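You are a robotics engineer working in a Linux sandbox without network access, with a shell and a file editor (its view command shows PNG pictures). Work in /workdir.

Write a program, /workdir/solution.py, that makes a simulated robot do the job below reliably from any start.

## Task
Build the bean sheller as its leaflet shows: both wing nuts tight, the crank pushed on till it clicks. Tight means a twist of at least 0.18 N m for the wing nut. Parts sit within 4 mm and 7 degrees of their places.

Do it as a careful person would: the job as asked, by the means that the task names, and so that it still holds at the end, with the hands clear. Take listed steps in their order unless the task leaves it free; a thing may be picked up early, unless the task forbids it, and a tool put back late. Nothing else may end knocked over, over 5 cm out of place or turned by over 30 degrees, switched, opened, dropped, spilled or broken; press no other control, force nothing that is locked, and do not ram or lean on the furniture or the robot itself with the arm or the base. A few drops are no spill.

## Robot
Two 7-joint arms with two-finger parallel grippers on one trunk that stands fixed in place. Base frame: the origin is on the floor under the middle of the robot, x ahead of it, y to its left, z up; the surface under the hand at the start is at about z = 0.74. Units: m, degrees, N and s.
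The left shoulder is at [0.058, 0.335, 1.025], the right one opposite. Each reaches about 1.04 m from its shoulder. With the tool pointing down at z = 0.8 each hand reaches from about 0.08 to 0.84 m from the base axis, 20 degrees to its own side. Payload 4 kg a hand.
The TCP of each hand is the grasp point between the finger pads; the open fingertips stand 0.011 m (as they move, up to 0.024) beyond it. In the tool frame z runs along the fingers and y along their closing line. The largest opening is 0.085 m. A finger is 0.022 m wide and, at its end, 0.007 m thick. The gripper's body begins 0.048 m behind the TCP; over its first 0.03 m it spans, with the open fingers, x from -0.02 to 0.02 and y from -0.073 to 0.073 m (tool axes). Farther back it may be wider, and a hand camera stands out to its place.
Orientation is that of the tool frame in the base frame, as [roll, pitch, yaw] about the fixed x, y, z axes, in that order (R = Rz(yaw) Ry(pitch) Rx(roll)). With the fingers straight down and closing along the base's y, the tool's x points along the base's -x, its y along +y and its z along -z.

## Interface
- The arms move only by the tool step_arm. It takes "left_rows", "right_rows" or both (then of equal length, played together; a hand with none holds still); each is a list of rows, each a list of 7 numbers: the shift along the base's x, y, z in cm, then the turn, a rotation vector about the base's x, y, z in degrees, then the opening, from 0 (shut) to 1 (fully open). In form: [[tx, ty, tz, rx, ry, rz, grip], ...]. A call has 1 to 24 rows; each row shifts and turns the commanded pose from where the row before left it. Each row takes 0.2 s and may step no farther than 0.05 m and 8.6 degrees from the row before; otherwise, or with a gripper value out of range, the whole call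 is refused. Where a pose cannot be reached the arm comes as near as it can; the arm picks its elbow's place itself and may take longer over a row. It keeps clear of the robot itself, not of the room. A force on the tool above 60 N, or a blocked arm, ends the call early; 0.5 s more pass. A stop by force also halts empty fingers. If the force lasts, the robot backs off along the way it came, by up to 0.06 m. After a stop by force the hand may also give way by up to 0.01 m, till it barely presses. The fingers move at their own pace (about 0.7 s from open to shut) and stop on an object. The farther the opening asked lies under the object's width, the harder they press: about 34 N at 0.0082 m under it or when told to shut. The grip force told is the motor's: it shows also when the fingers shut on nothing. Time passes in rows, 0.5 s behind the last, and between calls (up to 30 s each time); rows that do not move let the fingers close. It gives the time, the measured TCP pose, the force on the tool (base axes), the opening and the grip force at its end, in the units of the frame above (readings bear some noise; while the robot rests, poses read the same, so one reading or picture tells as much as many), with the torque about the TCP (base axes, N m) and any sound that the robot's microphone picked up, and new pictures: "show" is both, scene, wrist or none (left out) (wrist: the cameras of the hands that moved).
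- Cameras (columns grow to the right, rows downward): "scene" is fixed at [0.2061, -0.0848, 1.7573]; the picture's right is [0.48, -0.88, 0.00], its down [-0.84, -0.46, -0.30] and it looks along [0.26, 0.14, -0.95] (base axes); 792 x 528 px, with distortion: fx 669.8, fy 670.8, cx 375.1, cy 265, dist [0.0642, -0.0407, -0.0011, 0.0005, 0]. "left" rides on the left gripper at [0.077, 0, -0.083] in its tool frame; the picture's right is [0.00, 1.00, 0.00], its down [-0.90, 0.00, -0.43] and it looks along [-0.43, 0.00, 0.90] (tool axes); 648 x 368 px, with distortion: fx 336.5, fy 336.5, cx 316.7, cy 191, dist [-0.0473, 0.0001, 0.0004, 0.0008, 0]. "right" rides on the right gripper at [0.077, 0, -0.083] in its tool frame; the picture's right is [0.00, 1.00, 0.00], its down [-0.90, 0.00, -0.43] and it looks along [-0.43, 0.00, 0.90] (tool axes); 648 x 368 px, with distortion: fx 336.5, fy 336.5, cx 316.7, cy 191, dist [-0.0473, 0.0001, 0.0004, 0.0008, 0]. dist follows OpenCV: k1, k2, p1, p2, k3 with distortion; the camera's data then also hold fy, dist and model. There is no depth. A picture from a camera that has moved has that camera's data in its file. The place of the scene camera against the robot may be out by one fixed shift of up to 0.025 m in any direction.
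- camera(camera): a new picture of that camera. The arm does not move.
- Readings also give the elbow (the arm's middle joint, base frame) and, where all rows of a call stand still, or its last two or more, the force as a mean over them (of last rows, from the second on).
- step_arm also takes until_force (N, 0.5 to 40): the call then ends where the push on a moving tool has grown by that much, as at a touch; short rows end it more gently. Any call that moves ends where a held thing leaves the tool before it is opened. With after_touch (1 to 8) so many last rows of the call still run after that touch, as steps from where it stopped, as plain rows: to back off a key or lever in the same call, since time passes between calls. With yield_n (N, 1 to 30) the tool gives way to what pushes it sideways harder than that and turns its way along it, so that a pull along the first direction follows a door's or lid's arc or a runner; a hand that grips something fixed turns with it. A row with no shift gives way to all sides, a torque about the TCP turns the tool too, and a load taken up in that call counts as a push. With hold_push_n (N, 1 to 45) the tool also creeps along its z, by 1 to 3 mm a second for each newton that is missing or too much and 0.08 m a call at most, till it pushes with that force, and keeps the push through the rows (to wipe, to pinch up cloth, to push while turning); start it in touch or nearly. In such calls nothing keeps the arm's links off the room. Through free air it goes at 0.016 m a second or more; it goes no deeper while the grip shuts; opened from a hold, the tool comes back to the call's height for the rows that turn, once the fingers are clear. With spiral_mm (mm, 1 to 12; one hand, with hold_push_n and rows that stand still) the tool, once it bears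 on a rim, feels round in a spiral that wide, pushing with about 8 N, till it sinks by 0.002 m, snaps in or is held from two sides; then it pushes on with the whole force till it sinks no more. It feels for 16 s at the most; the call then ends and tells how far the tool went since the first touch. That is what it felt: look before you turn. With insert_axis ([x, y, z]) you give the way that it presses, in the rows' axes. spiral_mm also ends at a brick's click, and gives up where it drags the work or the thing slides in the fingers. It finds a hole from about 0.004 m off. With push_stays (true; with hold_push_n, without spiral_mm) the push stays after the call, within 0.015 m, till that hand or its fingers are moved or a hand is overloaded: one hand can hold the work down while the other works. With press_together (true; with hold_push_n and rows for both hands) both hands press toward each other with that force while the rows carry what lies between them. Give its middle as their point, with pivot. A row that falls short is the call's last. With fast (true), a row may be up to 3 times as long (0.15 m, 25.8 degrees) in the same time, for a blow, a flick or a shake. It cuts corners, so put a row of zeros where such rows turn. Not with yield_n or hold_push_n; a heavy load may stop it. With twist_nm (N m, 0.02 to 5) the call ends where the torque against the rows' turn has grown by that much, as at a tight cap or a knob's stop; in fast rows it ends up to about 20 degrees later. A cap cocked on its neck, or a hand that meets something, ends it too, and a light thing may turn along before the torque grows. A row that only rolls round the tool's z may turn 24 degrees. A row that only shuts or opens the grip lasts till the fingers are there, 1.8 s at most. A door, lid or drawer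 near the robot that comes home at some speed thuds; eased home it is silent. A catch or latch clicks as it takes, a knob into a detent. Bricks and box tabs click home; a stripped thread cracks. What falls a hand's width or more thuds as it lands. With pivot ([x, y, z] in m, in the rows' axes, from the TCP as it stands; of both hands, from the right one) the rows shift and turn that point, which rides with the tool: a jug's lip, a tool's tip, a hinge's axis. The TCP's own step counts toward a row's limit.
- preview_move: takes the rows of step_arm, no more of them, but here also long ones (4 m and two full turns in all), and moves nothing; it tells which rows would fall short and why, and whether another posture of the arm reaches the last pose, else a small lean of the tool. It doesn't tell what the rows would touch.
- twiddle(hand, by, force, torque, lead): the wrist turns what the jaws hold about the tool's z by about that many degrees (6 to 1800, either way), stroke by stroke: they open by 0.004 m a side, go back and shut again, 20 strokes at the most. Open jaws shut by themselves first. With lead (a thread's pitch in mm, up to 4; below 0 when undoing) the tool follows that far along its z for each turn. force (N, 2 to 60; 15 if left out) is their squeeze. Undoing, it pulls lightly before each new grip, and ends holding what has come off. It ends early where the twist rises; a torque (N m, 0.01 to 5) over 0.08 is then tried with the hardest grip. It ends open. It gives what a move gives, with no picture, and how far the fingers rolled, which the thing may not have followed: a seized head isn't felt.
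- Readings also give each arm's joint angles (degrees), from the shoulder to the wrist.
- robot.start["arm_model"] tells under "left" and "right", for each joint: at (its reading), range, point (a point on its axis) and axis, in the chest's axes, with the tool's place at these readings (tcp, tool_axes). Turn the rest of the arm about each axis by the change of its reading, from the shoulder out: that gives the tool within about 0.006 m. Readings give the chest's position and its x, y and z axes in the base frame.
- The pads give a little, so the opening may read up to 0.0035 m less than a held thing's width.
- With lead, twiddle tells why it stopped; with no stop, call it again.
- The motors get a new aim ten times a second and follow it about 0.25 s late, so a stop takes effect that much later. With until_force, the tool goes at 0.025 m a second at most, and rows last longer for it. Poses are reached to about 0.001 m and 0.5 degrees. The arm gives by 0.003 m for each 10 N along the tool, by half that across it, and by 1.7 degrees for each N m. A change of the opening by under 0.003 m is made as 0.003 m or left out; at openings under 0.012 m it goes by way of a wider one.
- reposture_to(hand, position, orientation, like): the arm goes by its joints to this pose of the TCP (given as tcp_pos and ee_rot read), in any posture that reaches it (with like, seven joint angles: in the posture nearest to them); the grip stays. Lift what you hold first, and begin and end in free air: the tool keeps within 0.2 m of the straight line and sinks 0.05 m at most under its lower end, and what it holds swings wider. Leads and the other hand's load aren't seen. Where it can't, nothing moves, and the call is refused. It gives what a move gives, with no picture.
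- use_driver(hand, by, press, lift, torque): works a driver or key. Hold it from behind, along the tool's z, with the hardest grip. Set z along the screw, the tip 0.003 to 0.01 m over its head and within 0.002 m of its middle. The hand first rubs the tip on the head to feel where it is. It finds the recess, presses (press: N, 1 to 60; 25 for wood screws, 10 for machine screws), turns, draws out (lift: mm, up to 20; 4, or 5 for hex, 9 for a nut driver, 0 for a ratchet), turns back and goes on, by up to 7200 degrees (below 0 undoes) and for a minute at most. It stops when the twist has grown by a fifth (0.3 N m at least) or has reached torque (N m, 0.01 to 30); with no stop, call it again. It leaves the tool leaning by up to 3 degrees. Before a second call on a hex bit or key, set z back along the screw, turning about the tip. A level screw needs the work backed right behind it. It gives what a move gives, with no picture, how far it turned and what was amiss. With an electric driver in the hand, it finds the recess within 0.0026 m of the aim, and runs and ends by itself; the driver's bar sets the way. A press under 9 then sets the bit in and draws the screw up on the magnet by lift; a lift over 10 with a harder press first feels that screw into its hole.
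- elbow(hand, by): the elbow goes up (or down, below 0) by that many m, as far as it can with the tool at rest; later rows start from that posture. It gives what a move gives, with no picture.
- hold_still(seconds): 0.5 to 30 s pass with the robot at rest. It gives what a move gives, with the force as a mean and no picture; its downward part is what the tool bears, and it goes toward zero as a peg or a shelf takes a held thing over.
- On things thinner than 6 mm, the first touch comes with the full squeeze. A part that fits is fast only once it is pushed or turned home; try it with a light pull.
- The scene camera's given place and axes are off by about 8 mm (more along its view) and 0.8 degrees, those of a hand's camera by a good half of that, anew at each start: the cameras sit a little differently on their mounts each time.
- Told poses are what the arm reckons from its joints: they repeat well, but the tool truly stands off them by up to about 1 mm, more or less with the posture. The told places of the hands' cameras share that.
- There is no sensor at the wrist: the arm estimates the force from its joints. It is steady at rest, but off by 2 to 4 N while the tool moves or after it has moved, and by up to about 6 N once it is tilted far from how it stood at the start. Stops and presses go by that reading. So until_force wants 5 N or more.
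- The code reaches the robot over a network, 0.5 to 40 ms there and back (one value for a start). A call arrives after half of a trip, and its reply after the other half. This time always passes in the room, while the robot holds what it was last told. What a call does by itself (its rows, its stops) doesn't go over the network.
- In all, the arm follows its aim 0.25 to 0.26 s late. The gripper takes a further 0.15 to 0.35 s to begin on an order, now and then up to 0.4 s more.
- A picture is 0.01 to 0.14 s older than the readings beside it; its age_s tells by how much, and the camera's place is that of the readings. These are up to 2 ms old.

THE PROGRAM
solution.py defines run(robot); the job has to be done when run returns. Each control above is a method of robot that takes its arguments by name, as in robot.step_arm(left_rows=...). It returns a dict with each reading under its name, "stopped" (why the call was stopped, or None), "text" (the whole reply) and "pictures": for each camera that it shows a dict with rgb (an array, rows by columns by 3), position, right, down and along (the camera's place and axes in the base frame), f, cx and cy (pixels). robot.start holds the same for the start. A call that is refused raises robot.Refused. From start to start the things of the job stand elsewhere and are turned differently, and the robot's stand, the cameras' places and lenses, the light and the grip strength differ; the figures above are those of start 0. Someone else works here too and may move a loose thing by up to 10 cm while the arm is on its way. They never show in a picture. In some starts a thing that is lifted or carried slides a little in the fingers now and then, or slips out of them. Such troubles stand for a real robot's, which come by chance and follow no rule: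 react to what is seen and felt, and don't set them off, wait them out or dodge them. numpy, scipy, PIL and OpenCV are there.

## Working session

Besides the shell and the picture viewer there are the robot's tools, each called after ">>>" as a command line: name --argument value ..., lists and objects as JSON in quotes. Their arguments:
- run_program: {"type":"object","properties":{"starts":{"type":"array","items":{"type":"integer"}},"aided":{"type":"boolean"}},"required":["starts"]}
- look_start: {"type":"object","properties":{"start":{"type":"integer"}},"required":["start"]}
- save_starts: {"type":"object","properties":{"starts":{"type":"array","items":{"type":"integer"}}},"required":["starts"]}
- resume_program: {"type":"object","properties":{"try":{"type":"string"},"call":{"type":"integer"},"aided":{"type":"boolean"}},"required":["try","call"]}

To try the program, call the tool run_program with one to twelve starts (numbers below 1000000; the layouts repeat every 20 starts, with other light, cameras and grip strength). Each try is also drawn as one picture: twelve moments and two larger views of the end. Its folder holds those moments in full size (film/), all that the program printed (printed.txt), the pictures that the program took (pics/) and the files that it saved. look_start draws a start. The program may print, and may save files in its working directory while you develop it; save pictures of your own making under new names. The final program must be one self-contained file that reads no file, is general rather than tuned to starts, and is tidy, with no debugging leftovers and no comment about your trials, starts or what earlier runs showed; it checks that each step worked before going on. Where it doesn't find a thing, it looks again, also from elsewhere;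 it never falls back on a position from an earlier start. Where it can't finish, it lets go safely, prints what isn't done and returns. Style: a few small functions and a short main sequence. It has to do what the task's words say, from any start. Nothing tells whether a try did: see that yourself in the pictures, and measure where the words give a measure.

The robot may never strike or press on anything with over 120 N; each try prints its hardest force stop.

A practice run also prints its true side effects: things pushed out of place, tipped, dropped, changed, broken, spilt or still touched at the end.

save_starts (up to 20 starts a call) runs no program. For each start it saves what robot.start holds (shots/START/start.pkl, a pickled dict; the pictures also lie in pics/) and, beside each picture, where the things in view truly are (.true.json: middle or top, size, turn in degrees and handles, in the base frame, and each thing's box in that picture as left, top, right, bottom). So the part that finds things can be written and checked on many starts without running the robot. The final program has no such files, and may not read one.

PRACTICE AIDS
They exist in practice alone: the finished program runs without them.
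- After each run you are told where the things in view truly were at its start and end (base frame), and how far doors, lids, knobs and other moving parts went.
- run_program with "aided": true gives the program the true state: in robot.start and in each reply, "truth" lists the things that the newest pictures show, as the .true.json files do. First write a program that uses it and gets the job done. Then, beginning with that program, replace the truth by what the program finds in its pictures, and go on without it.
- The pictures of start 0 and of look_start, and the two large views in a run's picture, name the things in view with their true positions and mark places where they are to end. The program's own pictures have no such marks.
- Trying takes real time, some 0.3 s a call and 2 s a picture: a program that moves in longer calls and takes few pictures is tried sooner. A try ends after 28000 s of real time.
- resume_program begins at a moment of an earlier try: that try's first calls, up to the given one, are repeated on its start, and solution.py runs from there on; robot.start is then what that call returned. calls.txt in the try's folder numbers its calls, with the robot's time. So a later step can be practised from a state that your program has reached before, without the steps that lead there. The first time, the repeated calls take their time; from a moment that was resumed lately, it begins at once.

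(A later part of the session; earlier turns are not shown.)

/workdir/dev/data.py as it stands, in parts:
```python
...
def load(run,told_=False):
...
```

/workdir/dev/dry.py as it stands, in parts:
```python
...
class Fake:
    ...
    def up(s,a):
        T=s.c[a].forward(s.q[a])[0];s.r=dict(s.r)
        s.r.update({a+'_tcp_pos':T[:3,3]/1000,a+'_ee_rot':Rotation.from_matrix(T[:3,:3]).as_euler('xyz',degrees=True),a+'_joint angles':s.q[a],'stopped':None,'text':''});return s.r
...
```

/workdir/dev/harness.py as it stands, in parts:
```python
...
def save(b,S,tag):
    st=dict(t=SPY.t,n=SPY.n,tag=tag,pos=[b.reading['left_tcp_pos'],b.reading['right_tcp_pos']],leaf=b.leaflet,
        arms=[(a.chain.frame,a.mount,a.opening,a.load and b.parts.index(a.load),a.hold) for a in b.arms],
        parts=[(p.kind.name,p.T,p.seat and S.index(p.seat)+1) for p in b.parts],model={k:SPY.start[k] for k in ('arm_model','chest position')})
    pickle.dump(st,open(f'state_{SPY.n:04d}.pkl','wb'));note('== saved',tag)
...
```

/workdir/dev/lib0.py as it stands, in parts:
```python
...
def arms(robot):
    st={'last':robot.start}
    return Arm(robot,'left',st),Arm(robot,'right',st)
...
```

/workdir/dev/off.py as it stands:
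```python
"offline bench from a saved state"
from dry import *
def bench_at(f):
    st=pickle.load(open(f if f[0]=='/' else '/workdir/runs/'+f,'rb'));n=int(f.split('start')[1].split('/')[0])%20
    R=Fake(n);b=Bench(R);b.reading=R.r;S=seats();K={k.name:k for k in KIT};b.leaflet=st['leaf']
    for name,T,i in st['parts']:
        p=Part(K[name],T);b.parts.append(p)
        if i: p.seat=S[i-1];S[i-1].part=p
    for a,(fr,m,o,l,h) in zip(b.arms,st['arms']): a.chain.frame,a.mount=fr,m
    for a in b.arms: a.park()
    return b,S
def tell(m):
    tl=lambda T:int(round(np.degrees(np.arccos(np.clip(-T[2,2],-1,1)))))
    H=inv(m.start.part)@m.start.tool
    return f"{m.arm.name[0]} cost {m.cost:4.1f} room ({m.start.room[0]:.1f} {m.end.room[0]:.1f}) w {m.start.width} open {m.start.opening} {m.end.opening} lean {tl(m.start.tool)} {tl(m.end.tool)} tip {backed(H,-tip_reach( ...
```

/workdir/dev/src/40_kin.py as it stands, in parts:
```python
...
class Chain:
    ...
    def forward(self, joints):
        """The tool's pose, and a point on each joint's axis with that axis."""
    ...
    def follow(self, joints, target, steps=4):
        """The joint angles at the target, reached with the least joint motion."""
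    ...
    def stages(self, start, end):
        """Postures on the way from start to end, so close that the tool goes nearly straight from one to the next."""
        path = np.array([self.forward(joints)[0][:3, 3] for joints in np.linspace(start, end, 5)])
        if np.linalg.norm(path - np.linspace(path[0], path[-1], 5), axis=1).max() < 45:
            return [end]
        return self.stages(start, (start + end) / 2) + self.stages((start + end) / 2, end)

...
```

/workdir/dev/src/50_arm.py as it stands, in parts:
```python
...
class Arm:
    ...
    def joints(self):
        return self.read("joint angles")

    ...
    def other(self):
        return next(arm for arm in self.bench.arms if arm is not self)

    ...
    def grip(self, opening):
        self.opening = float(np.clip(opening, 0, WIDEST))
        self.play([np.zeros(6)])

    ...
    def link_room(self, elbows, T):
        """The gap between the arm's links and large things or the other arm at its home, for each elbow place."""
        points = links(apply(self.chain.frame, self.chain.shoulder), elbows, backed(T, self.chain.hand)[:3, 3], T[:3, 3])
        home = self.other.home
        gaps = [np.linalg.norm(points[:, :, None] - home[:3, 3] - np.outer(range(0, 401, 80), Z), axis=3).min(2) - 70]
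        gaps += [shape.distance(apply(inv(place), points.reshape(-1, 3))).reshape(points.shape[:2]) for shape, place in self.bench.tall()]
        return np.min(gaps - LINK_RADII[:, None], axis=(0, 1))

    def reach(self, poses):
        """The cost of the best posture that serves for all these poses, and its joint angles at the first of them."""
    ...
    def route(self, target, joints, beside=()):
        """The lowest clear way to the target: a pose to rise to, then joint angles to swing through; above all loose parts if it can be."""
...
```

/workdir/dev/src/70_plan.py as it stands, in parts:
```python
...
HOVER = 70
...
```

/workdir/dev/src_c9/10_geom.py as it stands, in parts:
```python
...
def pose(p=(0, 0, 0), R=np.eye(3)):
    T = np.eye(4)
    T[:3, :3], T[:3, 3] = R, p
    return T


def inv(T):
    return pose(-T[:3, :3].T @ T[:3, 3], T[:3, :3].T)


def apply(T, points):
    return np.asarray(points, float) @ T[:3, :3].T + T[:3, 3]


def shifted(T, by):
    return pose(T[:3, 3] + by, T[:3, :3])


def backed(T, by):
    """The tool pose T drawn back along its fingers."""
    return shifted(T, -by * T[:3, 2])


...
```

View /workdir/pics/a.png

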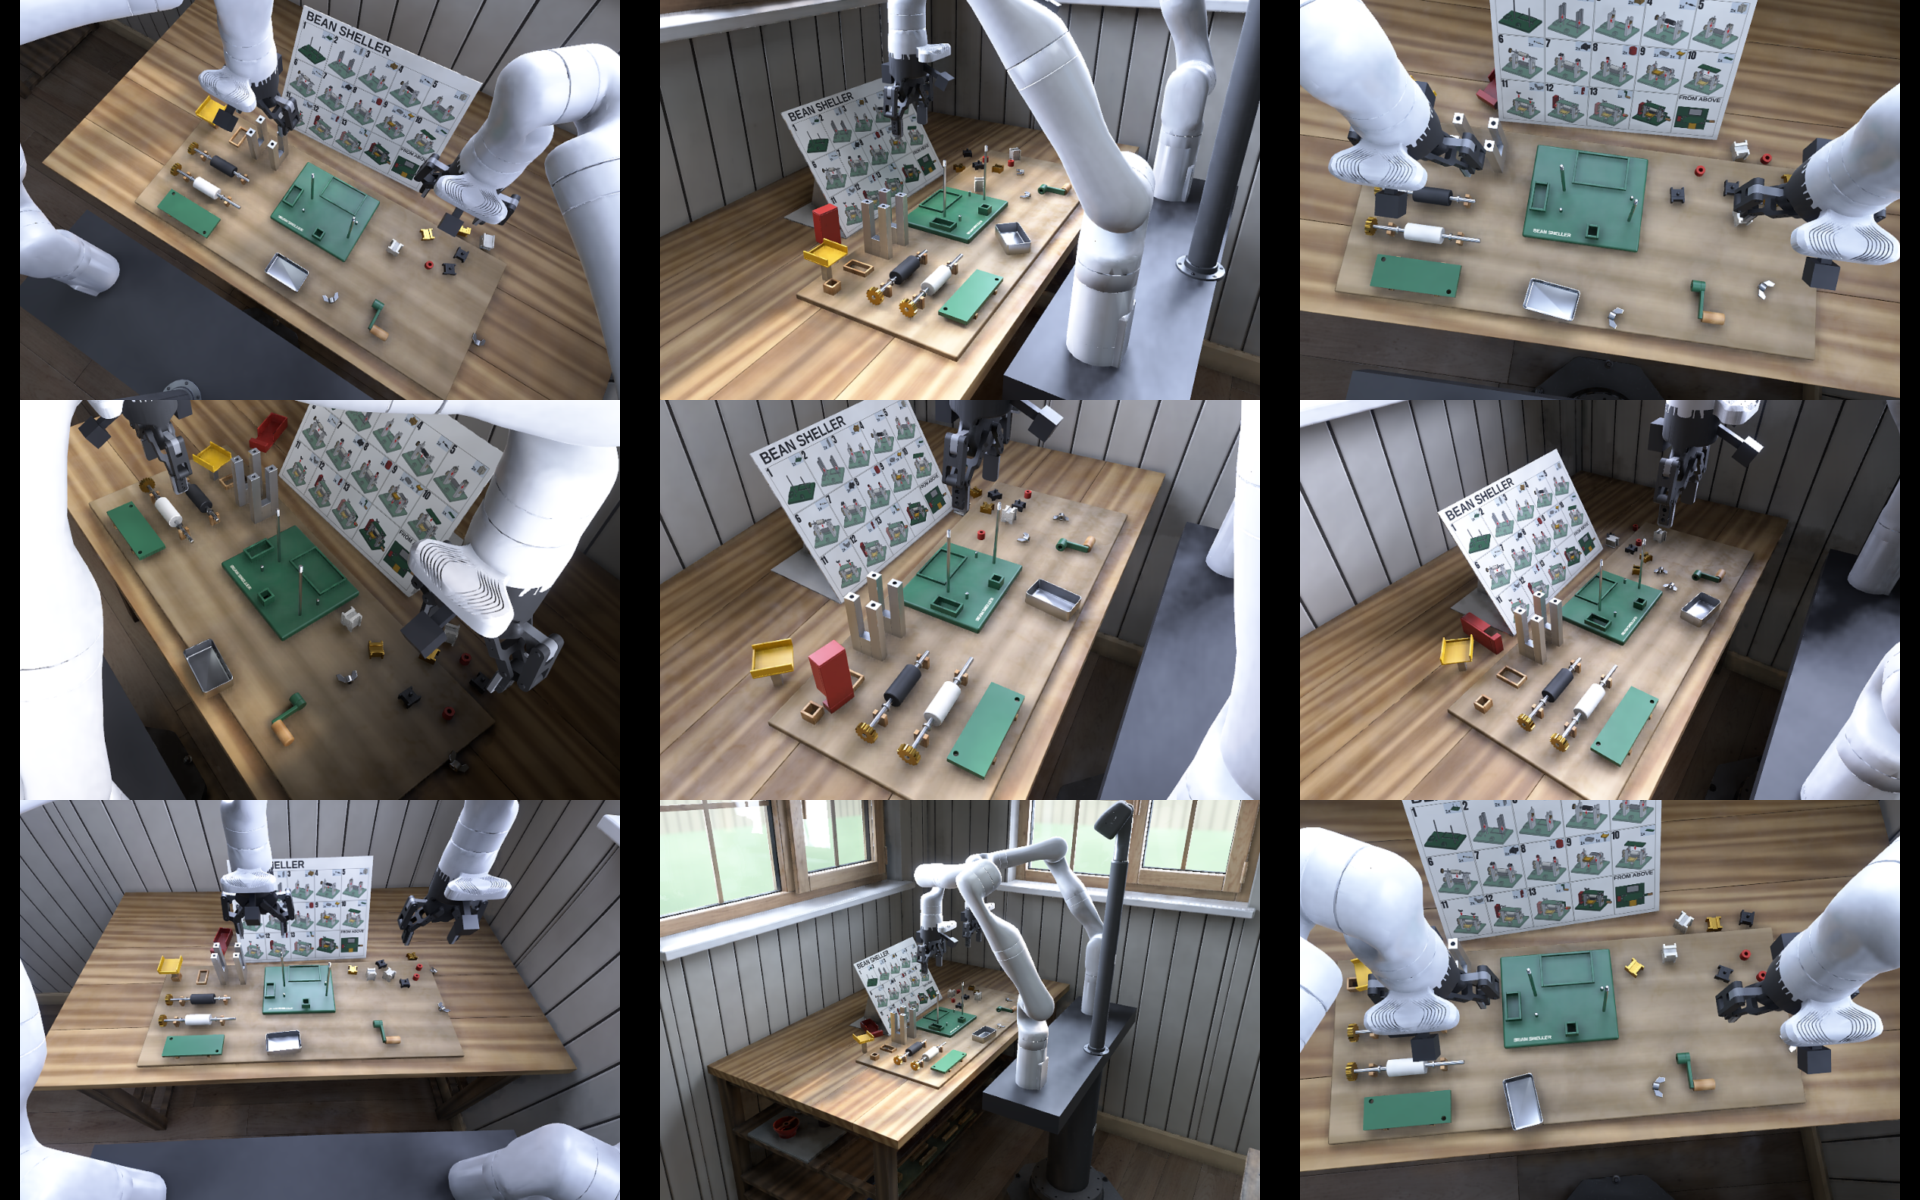

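```bash
cd /workdir/dev; export OMP_NUM_THREADS=1; cat > w8.py <<'E'
from off import *
np.set_printoptions(suppress=True,linewidth=200)
def P(v): return pose(v[:3],cv2.Rodrigues(np.radians(v[3:]))[0])
def case(state,side,s,e):
    b,S=bench_at(state);a=b.arms[side];R=b.robot;s,e=P(s),P(e)
    c,j=a.reach([backed(s,HOVER),s,shifted(s,Z*40)]);R.q[a.name]=a.chain.follow(j,shifted(s,Z*25));b.reading=R.up(a.name);R.w=35;a.grip(30)
    top=shifted(e,Z*35);c2,j=a.reach([top,e]);w=a.route(top,j);print(a.name,round(c,1),round(c2,1),'other',a.other.joints.round())
    q=a.chain.follow(a.joints,w[0]);F=inv(a.chain.frame)
    for k,end in enumerate([q]+[x for st,en in zip([q]+w[1],w[1]) for x in a.chain.stages(st,en)]):
        T,p,_=a.chain.forward(end);print('   ',k,end.round(),'tcp',apply(F,T[:3,3]).round(),'wrist',apply(F,backed(T,a.chain.hand)[:3,3]).round(),'elbow',apply(F,p[3]).round(),'room',round(a.link_room(p[3:4],T)[0]))
s74='030_start74/state_0959.pkl';s77='030_start77/state_1108.pkl'
case(s74,1,[-174.17,3.94,9.93,19.83,133.8,-8.21],[-176.07,4.93,10.84,158.63,-23.79,66.04])
case(s74,1,[-174.33,3.61,9.93,159.02,-23.18,65.87],[-175.85,94.87,10.89,20.06,133.71,-8.32])
case(s74,0,[-174.51,3.62,9.93,19.46,133.85,-8.06],[-174.5,82.31,10.92,-152.56,-37.95,-63.12])
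case(s74,0,[-173.64,3.36,9.93,18.3,133.98,-7.58],[-155.2,16.07,10.85,83.56,-112.15,34.77])
case(s74,0,[-174.74,4.2,9.93,19.96,133.79,-8.27],[-176.22,4.93,10.85,158.72,-23.59,66.05])
case(s77,0,[-139.58,-135.65,9.93,-164.01,-8.5,-67.94],[-173.71,-7.3,10.97,-32.94,131.91,13.56])
print('ok cases')
case(s74,1,[-149.92,-103.83,9.93,-51.85,-126.64,-21.48],[-175.7,4.76,10.91,19.82,133.83,-8.21])
case(s77,0,[-163.69,73.79,9.93,-83.66,112.3,34.65],[-155.27,15.95,10.85,83.66,-112.09,34.81])
E
python3 w8.py
```

```text
right 1.7 1.5 other [  -9.   -5.    0.  105.    0.   80. -151.]
    0 [ 76.  36. -16. 127.  65.  60.  17.] tcp [279. -56. 851.] wrist [  70.    7. 1070.] elbow [ 124.  -90. 1364.] room 165
    1 [ 107.   35.   25.  127.   48.   42. -144.] tcp [277. -55. 862.] wrist [  67.    9. 1080.] elbow [  -6.  -95. 1367.] room 167
right 1.6 0.8 other [  -9.   -5.    0.  105.    0.   80. -151.]
    0 [ -67.  -45. -140.  127.   39.   28. -134.] tcp [279. -56. 826.] wrist [  69.    6. 1045.] elbow [ -75.  -59. 1317.] room 155
    1 [ -72.  -43. -147.  109.   33.   45.   56.] tcp [277.  35. 862.] wrist [  68.   99. 1081.] elbow [ -45.  -58. 1328.] room 167
left 2.5 0.7 other [ -48.   -5.  -35.  104.   -3.   80. -146.]
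    0 [ 84.  39.  -6. 130.  97.  46.  17.] tcp [278. -56. 827.] wrist [  69.    6. 1045.] elbow [  94.   68. 1353.] room 155
    1 [  98.   38.   17.  114.   39.   55. -141.] tcp [278.  22. 863.] wrist [  85.  -80. 1082.] elbow [  29.   68. 1353.] room 155
left 2.3 1.9 other [ -48.   -5.  -35.  104.   -3.   80. -146.]
    0 [ 82.  25.  -8. 126.  77.  47.  42.] tcp [279. -57. 917.] wrist [  68.    2. 1135.] elbow [  88.  158. 1408.] room 165
    1 [ 52.  29.  -8. 126.  89.   4.   6.] tcp [302. -69. 828.] wrist [ 236.   43. 1108.] elbow [ 190.  171. 1392.] room 109
    2 [ 22.  34.  -8. 126. 101. -40. -30.] tcp [298. -44. 863.] wrist [ 360.  167. 1081.] elbow [ 279.  246. 1374.] room 36
left 2.6 2.5 other [ -48.   -5.  -35.  104.   -3.   80. -146.]
    0 [104.  16. -20. 123.  52.  70.  41.] tcp [109.  -4. 978.] wrist [-100.   60. 1197.] elbow [  39.  219. 1430.] room 247
    1 [ 53.  23. -32. 106.  14.  69.  68.] tcp [149.  24. 934.] wrist [ 151.  -51. 1234.] elbow [ 162.  206. 1414.] room 221
    2 [ 27.  26. -38.  98.  -5.  68.  81.] tcp [197. -27. 970.] wrist [ 313.  -12. 1257.] elbow [ 226.  252. 1403.] room 180
    3 [  1.  30. -44.  90. -25.  68.  94.] tcp [ 323.  -60. 1057.] wrist [ 454.  105. 1283.] elbow [ 266.  332. 1392.] room 202
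    4 [ 28.  26. -37.  98. -51.  33.  81.] tcp [ 229. -254. 1081.] wrist [ 311.  -14. 1259.] elbow [ 223.  250. 1405.] room 147
    5 [ 55.  22. -30. 106. -77.  -1.  69.] tcp [ 153. -307. 1062.] wrist [ 148.  -53. 1238.] elbow [ 154.  206. 1416.] room 161
    6 [  82.   18.  -22.  114. -103.  -36.   56.] tcp [ 112. -213. 1005.] wrist [   1.  -21. 1221.] elbow [  85.  203. 1425.] room 238
    7 [ 108.   14.  -15.  122. -130.  -70.   44.] tcp [107.  -3. 989.] wrist [-103.   60. 1207.] elbow [  33.  231. 1433.] room 248
left 1.3 0.4 other [ -48.   -5.  -35.  104.   -3.   80. -146.]
    0 [  87.   45.    2.  106.   62.   51. -142.] tcp [314. -95. 826.] wrist [  96. -118. 1045.] elbow [  82.   32. 1321.] room 135
    1 [ 85.  37.  -1. 115.  48.  61.  29.] tcp [280.  33. 862.] wrist [  87.  -69. 1082.] elbow [  87.   77. 1360.] room 154
ok cases
right 0.9 1.5 other [  -9.   -5.    0.  105.    0.   80. -151.]
    0 [-18.  39. -29. 114. -20.  61. 140.] tcp [ 303. -164.  881.] wrist [ 460. -317. 1100.] elbow [ 305. -418. 1355.] room 50
    1 [ 34.  34. -16. 120.  18.  59.  85.] tcp [ 247. -205.  835.] wrist [ 319.  -65. 1101.] elbow [ 255. -205. 1376.] room 81
    2 [ 86.  29.  -3. 125.  56.  57.  29.] tcp [278. -55. 892.] wrist [  68.    8. 1111.] elbow [  78. -129. 1394.] room 166
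left 1.8 3.6 other [ -48.   -5.  -35.  104.   -3.   80. -146.]
    0 [69. 28.  1. 96. 26. 93. 31.] tcp [ 290.  114. 1001.] wrist [ 227.  -96. 1220.] elbow [ 136.  148. 1397.] room 159
    1 [ 55.  25.   1. 104.  50.  55.  12.] tcp [488.  71. 976.] wrist [ 305.  -14. 1211.] elbow [ 164.  188. 1407.] room 155
    2 [ 42.  22.   2. 111.  75.  17.  -7.] tcp [566.  19. 985.] wrist [ 354.   80. 1202.] elbow [ 179.  230. 1416.] room 153
    3 [ 29.  18.   3. 119.  99. -22. -27.] tcp [489.  -0. 969.] wrist [ 372.  177. 1194.] elbow [ 180.  271. 1424.] room 142
    4 [ 15.  15.   4. 126. 124. -60. -46.] tcp [298.  56. 967.] wrist [ 361.  266. 1185.] elbow [ 169.  306. 1431.] room 136
```

```bash
cd /workdir; python3 - <<'E'
import json,numpy as np,cv2
from PIL import Image,ImageDraw
tiles=[]
for n in range(20):
    j=json.load(open(f'shots/{n}/pics/000_scene.json'));im=Image.open(f'shots/{n}/pics/000_scene.png').convert('RGB')
    R=np.array([j['right'],j['down'],j['along']])
    def pr(p):
        q=R@(np.array(p)-j['position']);return (q[0]/q[2]*j['f']+j['cx'],q[1]/q[2]*j['f']+j['cy']) if q[2]>0.05 else None
    c=pr((-0.04,0,0.745))
    if c and -20<c[0]<im.width+20 and -20<c[1]<im.height+20:
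        d=ImageDraw.Draw(im)
        for x in (0.05,0,-0.05,-0.1):
            u=pr((x,0,0.745));d.ellipse([u[0]-2,u[1]-2,u[0]+2,u[1]+2],fill='red');d.text(u,str(x),fill='yellow')
        tiles.append(im.crop((c[0]-150,c[1]-150,c[0]+150,c[1]+150)).resize((450,450)));print(n,j['position'])
W=Image.new('RGB',(450*4,450*2))
for i,t in enumerate(tiles[:8]): W.paste(t,(450*(i%4),450*(i//4)))
W.save('pics/a.png')
E
```

```text
1 [0.1628, -0.705, 1.5114]
8 [0.1645, 0.5825, 1.3445]
10 [0.2482, 0.7199, 1.387]
14 [0.1272, 0.6937, 1.2479]
16 [0.2258, 0.783, 1.3488]
17 [0.1737, 0.7166, 1.4366]
```

View /workdir/pics/a.png

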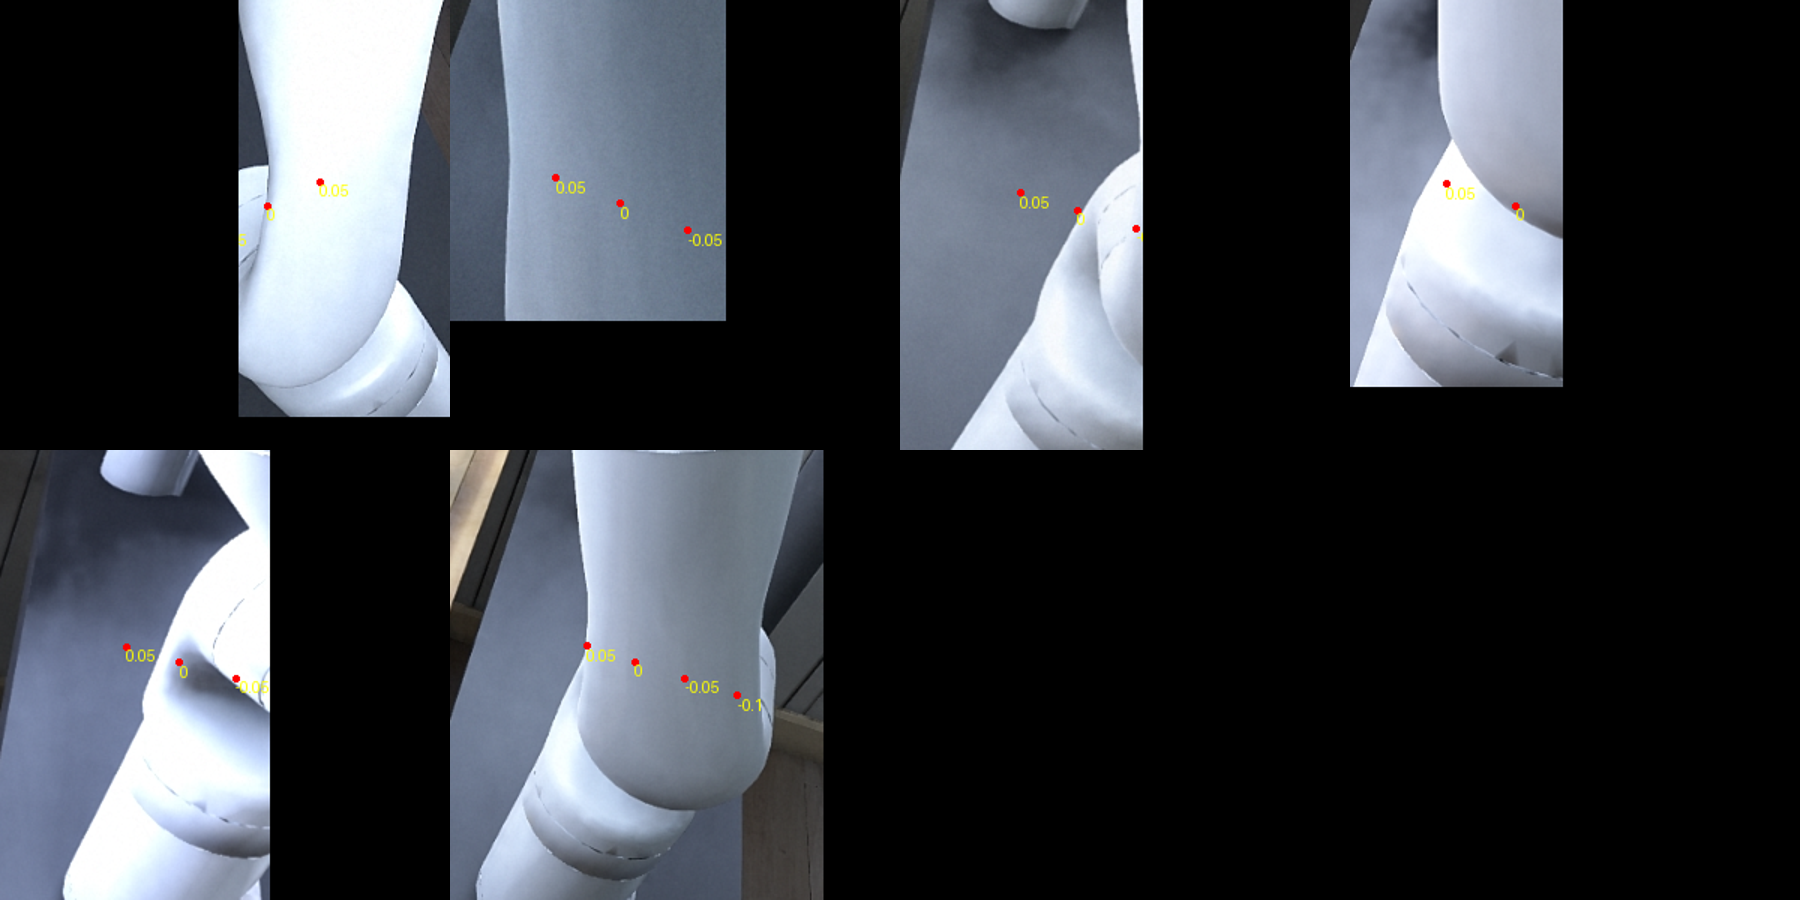

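```bash
cd /workdir/dev; wc -l src/*.py; cat src/50_arm.py
```

```text
   193 src/10_geom.py
   156 src/20_models.py
   239 src/30_view.py
   199 src/35_find.py
    89 src/40_kin.py
   257 src/50_arm.py
   189 src/60_bench.py
   257 src/70_plan.py
   420 src/80_steps.py
  1999 total


# ---------------------------------------------------------------- moving an arm

class Snag(Exception):
    """A step did not work."""


def hand_at(T, opening):
    return [(fingers(round(opening)), T), (HAND, T)]


DETOURS = [(-130, y, 290) for y in (0, 250, -250)] + [(0, y, 330) for y in (0, 250, -250)]
LINK_RADII = np.repeat([65, 50], [10, 2])


def links(shoulder, elbows, wrist, tool):
    """Points along the upper arm, the forearm and the wrist, for each elbow place."""
    t = np.linspace(0, 1, 6)[1:, None, None]
    return np.concatenate([shoulder + t * (elbows - shoulder), elbows + t * (wrist - elbows),
                           wrist + t[:2] * (tool - wrist) + 0 * elbows])


class Arm:
    """One arm with its hand and camera. While it has a load, hold is that part's pose in the tool's frame."""

    def __init__(self, bench, name):
        self.bench, self.robot, self.name = bench, bench.robot, name
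        self.side = 1 if name == "left" else -1
        self.chain = Chain(bench.robot.start["arm_model"][name], bench.robot.start["chest position"])
        self.mount, self.opening, self.load, self.hold = CAMERA.copy(), WIDEST, None, None
        self.snags, self.clicked = [], False

    def read(self, what):
        return np.array(self.bench.reading[f"{self.name}_{what}"])

    @property
    def tool(self):
        return self.chain.frame @ pose(self.read("tcp_pos") * 1000, Rotation.from_euler("xyz", self.read("ee_rot"), degrees=True).as_matrix())

    @property
    def joints(self):
        return self.read("joint angles")

    @property
    def width(self):
        return float(self.read("gripper_width")) * 1000

    @property
    def force(self):
        return self.chain.frame[:3, :3] @ self.read("ft_force")

    @property
    def twist(self):
        """The torque against a turn about the tool's axis, in N m."""
        return -self.tool[:3, 2] @ self.chain.frame[:3, :3] @ self.read("wrist_torque")

    @property
    def carried(self):
        return self.tool @ self.hold

    @property
    def pinching(self):
        return self.width > self.opening + 1.7

    @property
    def other(self):
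        return next(arm for arm in self.bench.arms if arm is not self)

    @property
    def home(self):
        return self.chain.frame @ pose((330, self.side * 370, 1080), turn(Z, -self.side * 20) @ DOWN)

    def body(self, T):
        """The hand, with what it holds, at the tool pose T."""
        return hand_at(T, self.width) + ([(self.load.kind.shape, T @ self.hold)] if self.load else [])

    def look(self):
        return View(self.robot.camera(camera=self.name)["pictures"][self.name], self.tool, self.mount, self.width)

    def play(self, twists, **options):
        """Plays a row for each twist; tells why it was stopped, if it was."""
        to_base = self.chain.frame[:3, :3].T
        rows = [np.r_[to_base @ twist[:3] / 10, np.degrees(to_base @ twist[3:]), self.opening / WIDEST].tolist() for twist in twists]
        for first in range(0, len(rows), 24):
            reading = self.bench.reading = self.robot.step_arm(**{f"{self.name}_rows": rows[first:first + 24]}, **options)
            self.clicked |= bool(re.search("heard.*(snap|click)", reading["text"]))
            if self.load and not self.pinching:
                raise Snag(f"the {self.load.kind.name} has left the fingers")
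            if reading["stopped"] and (self.load or "left the tool" not in reading["stopped"]):
                return reading["stopped"]
        return None

    def step(self, target, mm=40, degrees=8, **options):
        """Goes straight to the target by at most so much a row; tells why it was stopped, if it was."""
        distance, angle = apart(self.tool, target)
        count = int(np.ceil(max(distance / mm, angle / degrees, 1)))
        return self.play([offset(self.tool, target) / count] * count + [np.zeros(6)], **options)

    def shove(self, by):
        """Shifts the tool's aim, however far the arm has given under a load."""
        self.play([np.r_[by, 0, 0, 0], np.zeros(6)])

    def roll(self, degrees, rate, sink=0, **options):
        """Turns the tool about its own axis by at most rate degrees a row; tells why it was stopped, if it was."""
        count, axis = int(np.ceil(abs(degrees) / rate)), self.tool[:3, 2]
        return self.play([np.r_[axis * sink, axis * np.radians(degrees)] / count] * count + [np.zeros(6)], **options)

    def carry(self, goal, mm, **options):
        return self.step(goal @ inv(self.hold), mm, **options)

    def move(self, target, mm=30, **options):
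        for _ in range(3):
            if stopped := self.step(target, mm, **options):
                raise Snag(stopped)
            if apart(self.tool, target)[0] < 4:
                return
        raise Snag(f"the {self.name} hand fell short")

    def relax(self):
        """Gives way to whatever presses on the tool."""
        last = np.inf
        while 7 < (push := np.linalg.norm(self.force)) < last - 1:
            self.shove(self.force * min(0.25, 5 / push))
            last = push

    def settle(self, target):
        """Takes up what the joints' play has left of the way to the target."""
        for _ in range(4):
            if np.any(np.array(apart(self.tool, target)) > (0.2, 0.15)):
                self.move(target)

    def grip(self, opening):
        self.opening = float(np.clip(opening, 0, WIDEST))
        self.play([np.zeros(6)])

    def reposture(self, joints):
        T = inv(self.chain.frame) @ self.chain.forward(joints)[0]
        try:
            self.bench.reading = self.robot.reposture_to(hand=self.name, position=(T[:3, 3] / 1000).tolist(), like=joints.tolist(),
                                                         orientation=Rotation.from_matrix(T[:3, :3]).as_euler("xyz", degrees=True).tolist())
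        except self.robot.Refused as refusal:
            raise Snag(str(refusal)) from None
        if self.bench.reading["stopped"]:
            raise Snag(self.bench.reading["stopped"])

    def swing(self, postures):
        """Turns the joints evenly from posture to posture; goes back the way it came if it cannot get through."""
        passed = [self.joints]
        try:
            for end in postures:
                for joints in self.chain.stages(passed[-1], end):
                    self.reposture(joints)
                    passed.append(joints)
        except Snag:
            for joints in passed[::-1]:
                with suppress(Snag):
                    self.reposture(joints)
            raise

    def link_room(self, elbows, T):
        """The gap between the arm's links and large things or the other arm at its home, for each elbow place."""
        points = links(apply(self.chain.frame, self.chain.shoulder), elbows, backed(T, self.chain.hand)[:3, 3], T[:3, 3])
        home = self.other.home
        gaps = [np.linalg.norm(points[:, :, None] - home[:3, 3] - np.outer(range(0, 401, 80), Z), axis=3).min(2) - 70]
        gaps += [shape.distance(apply(inv(place), points.reshape(-1, 3))).reshape(points.shape[:2]) for shape, place in self.bench.tall()]
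        return np.min(gaps - LINK_RADII[:, None], axis=(0, 1))

    def reach(self, poses):
        """The cost of the best posture that serves for all these poses, and its joint angles at the first of them."""
        across = np.max(-self.side * apply(inv(self.chain.frame) @ poses[0], [0 * Z, -self.chain.hand * Z])[:, 1])
        cost, first = np.tile((SWINGS / 50) ** 2, 4) + (max(0, across - 80) / 60) ** 2, None
        for T in poses:
            if (fan := self.chain.postures(T)) is None:
                return np.inf, None
            q, room = fan[0], np.tile(self.link_room(fan[1], T), 4)
            first = q if first is None else first
            margins = np.c_[(self.chain.slack(q) - 5) / 20, (q[:, 3] - 16) / 25, (np.abs(q[:, 5]) - 8) / 20, room / 40]
            cost = cost + (4 * np.maximum(0, 1 - margins) ** 2).sum(1) / len(poses)
            cost[(margins.min(1) < 0) | (np.abs(q - first).max(1) > 120)] = np.inf
        cost = cost + np.abs(first - self.joints) @ (1, 1, 1, 1, 2, 2, 0.5) / 400 + (np.maximum(0, np.abs(first[:, 0]) - 105) / 15) ** 2
        return cost.min(), first[np.argmin(cost)] if np.isfinite(cost.min()) else None

    def wariness(self, T):
        """The cost of trying again a tool pose at which this arm has met a snag."""
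        return 4 * sum(np.all(np.array(apart(T, snag)) < (25, 25)) for snag in self.snags)

    def clear_swing(self, start, end, solids):
        """Whether the hand and the links stay clear while the joints turn evenly from start to end; a wide swing needs more room."""
        angle = np.abs(end - start).max()
        for share in np.linspace(0, 1, 3 + int(angle / 3))[1:-1]:
            (T, points, _), gap = self.chain.forward(start + share * (end - start)), 13 + angle / 10 * np.sin(np.pi * share) ** 2
            if (inv(self.chain.frame) @ T)[0, 3] < 80 or clearance(self.body(T), solids, gap) < gap or self.link_room(points[3:4], T)[0] < -10:
                return False
        return True

    def raised(self, start, joints, solids, way):
        """Poses that way from the start and well clear of the solids, with their distances and joint angles; drawn in where out of reach."""
        for height in (0, 25, 50, 80, 115, 155, 200, 250):
            T = shifted(start, way * height)
            span = backed(T, self.chain.hand)[:3, 3] - apply(self.chain.frame, self.chain.shoulder)
            excess = np.linalg.norm(span[:2]) - np.sqrt((0.987 * (self.chain.upper + self.chain.fore)) ** 2 - span[2] ** 2)
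            T = shifted(T, -unit(span * (1, 1, 0)) * np.clip(excess, 0, height))
            joints, gap = self.chain.follow(joints, T), clearance(self.body(T), solids, 14)
            if self.chain.slack(joints) < 2 or apart(self.chain.forward(joints)[0], T)[0] > 1 or (height and gap < -1.5):
                return
            if gap >= 14:
                yield height, T, joints

    def exits(self, T, joints, solids):
        """The raised poses straight above T and, at more cost, those back along leaning fingers; else slantwise ones."""
        back = self.raised(T, joints, solids, -T[:3, 2]) if T[2, 2] > -0.95 else ()
        plain = [*self.raised(T, joints, solids, Z), *((height + 100, *rest) for height, *rest in back if height)]
        return plain or [way for aside in (-X, Y, -Y) for way in self.raised(T, joints, solids, unit(Z + aside / 2))]

    def route(self, target, joints, beside=()):
        """The lowest clear way to the target: a pose to rise to, then joint angles to swing through; above all loose parts if it can be."""
        solids = [*self.bench.solids(), *beside]
        ways = sorted(itertools.product(self.exits(self.tool, self.joints, solids), self.exits(target, joints, solids)),
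                      key=lambda way: way[0][0] + way[1][0] + max(way[0][0], way[1][0]))
        for obstacles, ((_, up, first), (*_, last)) in itertools.product((self.bench.halos() + solids, solids), ways):
            if self.clear_swing(first, last, obstacles):
                return up, [last]
        for ((_, up, first), (*_, last)), point in itertools.product(ways[::-5], DETOURS):
            via = self.chain.follow((first + last) / 2, pose(point, self.chain.forward((first + last) / 2)[0][:3, :3]))
            if self.chain.slack(via) > 2 and self.clear_swing(first, via, solids) and self.clear_swing(via, last, solids):
                return up, [via, last]
        return None

    def travel(self, target, joints=None, alone=True):
        """Goes to the target by a clear way; the other arm makes room first, if this one is to work alone."""
        joints = self.reach([target])[1] if joints is None else joints
        if joints is None or not (way := self.route(target, joints, () if alone else self.other.body(self.other.tool))):
            raise Snag(f"no clear way for the {self.name} hand")
        if alone:
            self.other.park()
        if apart(self.tool, way[0])[0] > 1:
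            self.move(way[0])
        self.swing(way[1])
        if apart(self.tool, target)[0] > 3:
            self.move(target)

    def look_at(self, point, distance, yaw=0, lean=0):
        """A view of the point from about that distance and side, or as near to that as the arm can get."""
        changes = itertools.product((0, 40, -40, 90), (0, 20, -20, 45, -45), (0, -12, 12, -25))
        for further, swung, leant in sorted(changes, key=lambda c: abs(c[0]) / 2 + abs(c[1]) + 1.5 * abs(c[2])):
            R = turn(Z, yaw + swung) @ turn(Y, lean + leant) @ DOWN
            T = pose(point - R @ (CAMERA[:3, 3] + (distance + further) * unit(np.array([-0.33, 0, 0.94]))), R)
            cost, joints = self.reach([T])
            if cost < 7 and clearance(self.body(T), self.bench.solids(), 15) >= 15 and self.route(T, joints):
                self.travel(T, joints)
                return self.look()
        raise Snag(f"the {self.name} hand cannot get a view")

    def park(self):
        if apart(self.tool, self.home)[0] > 8:
            self.travel(self.home, alone=False)
```

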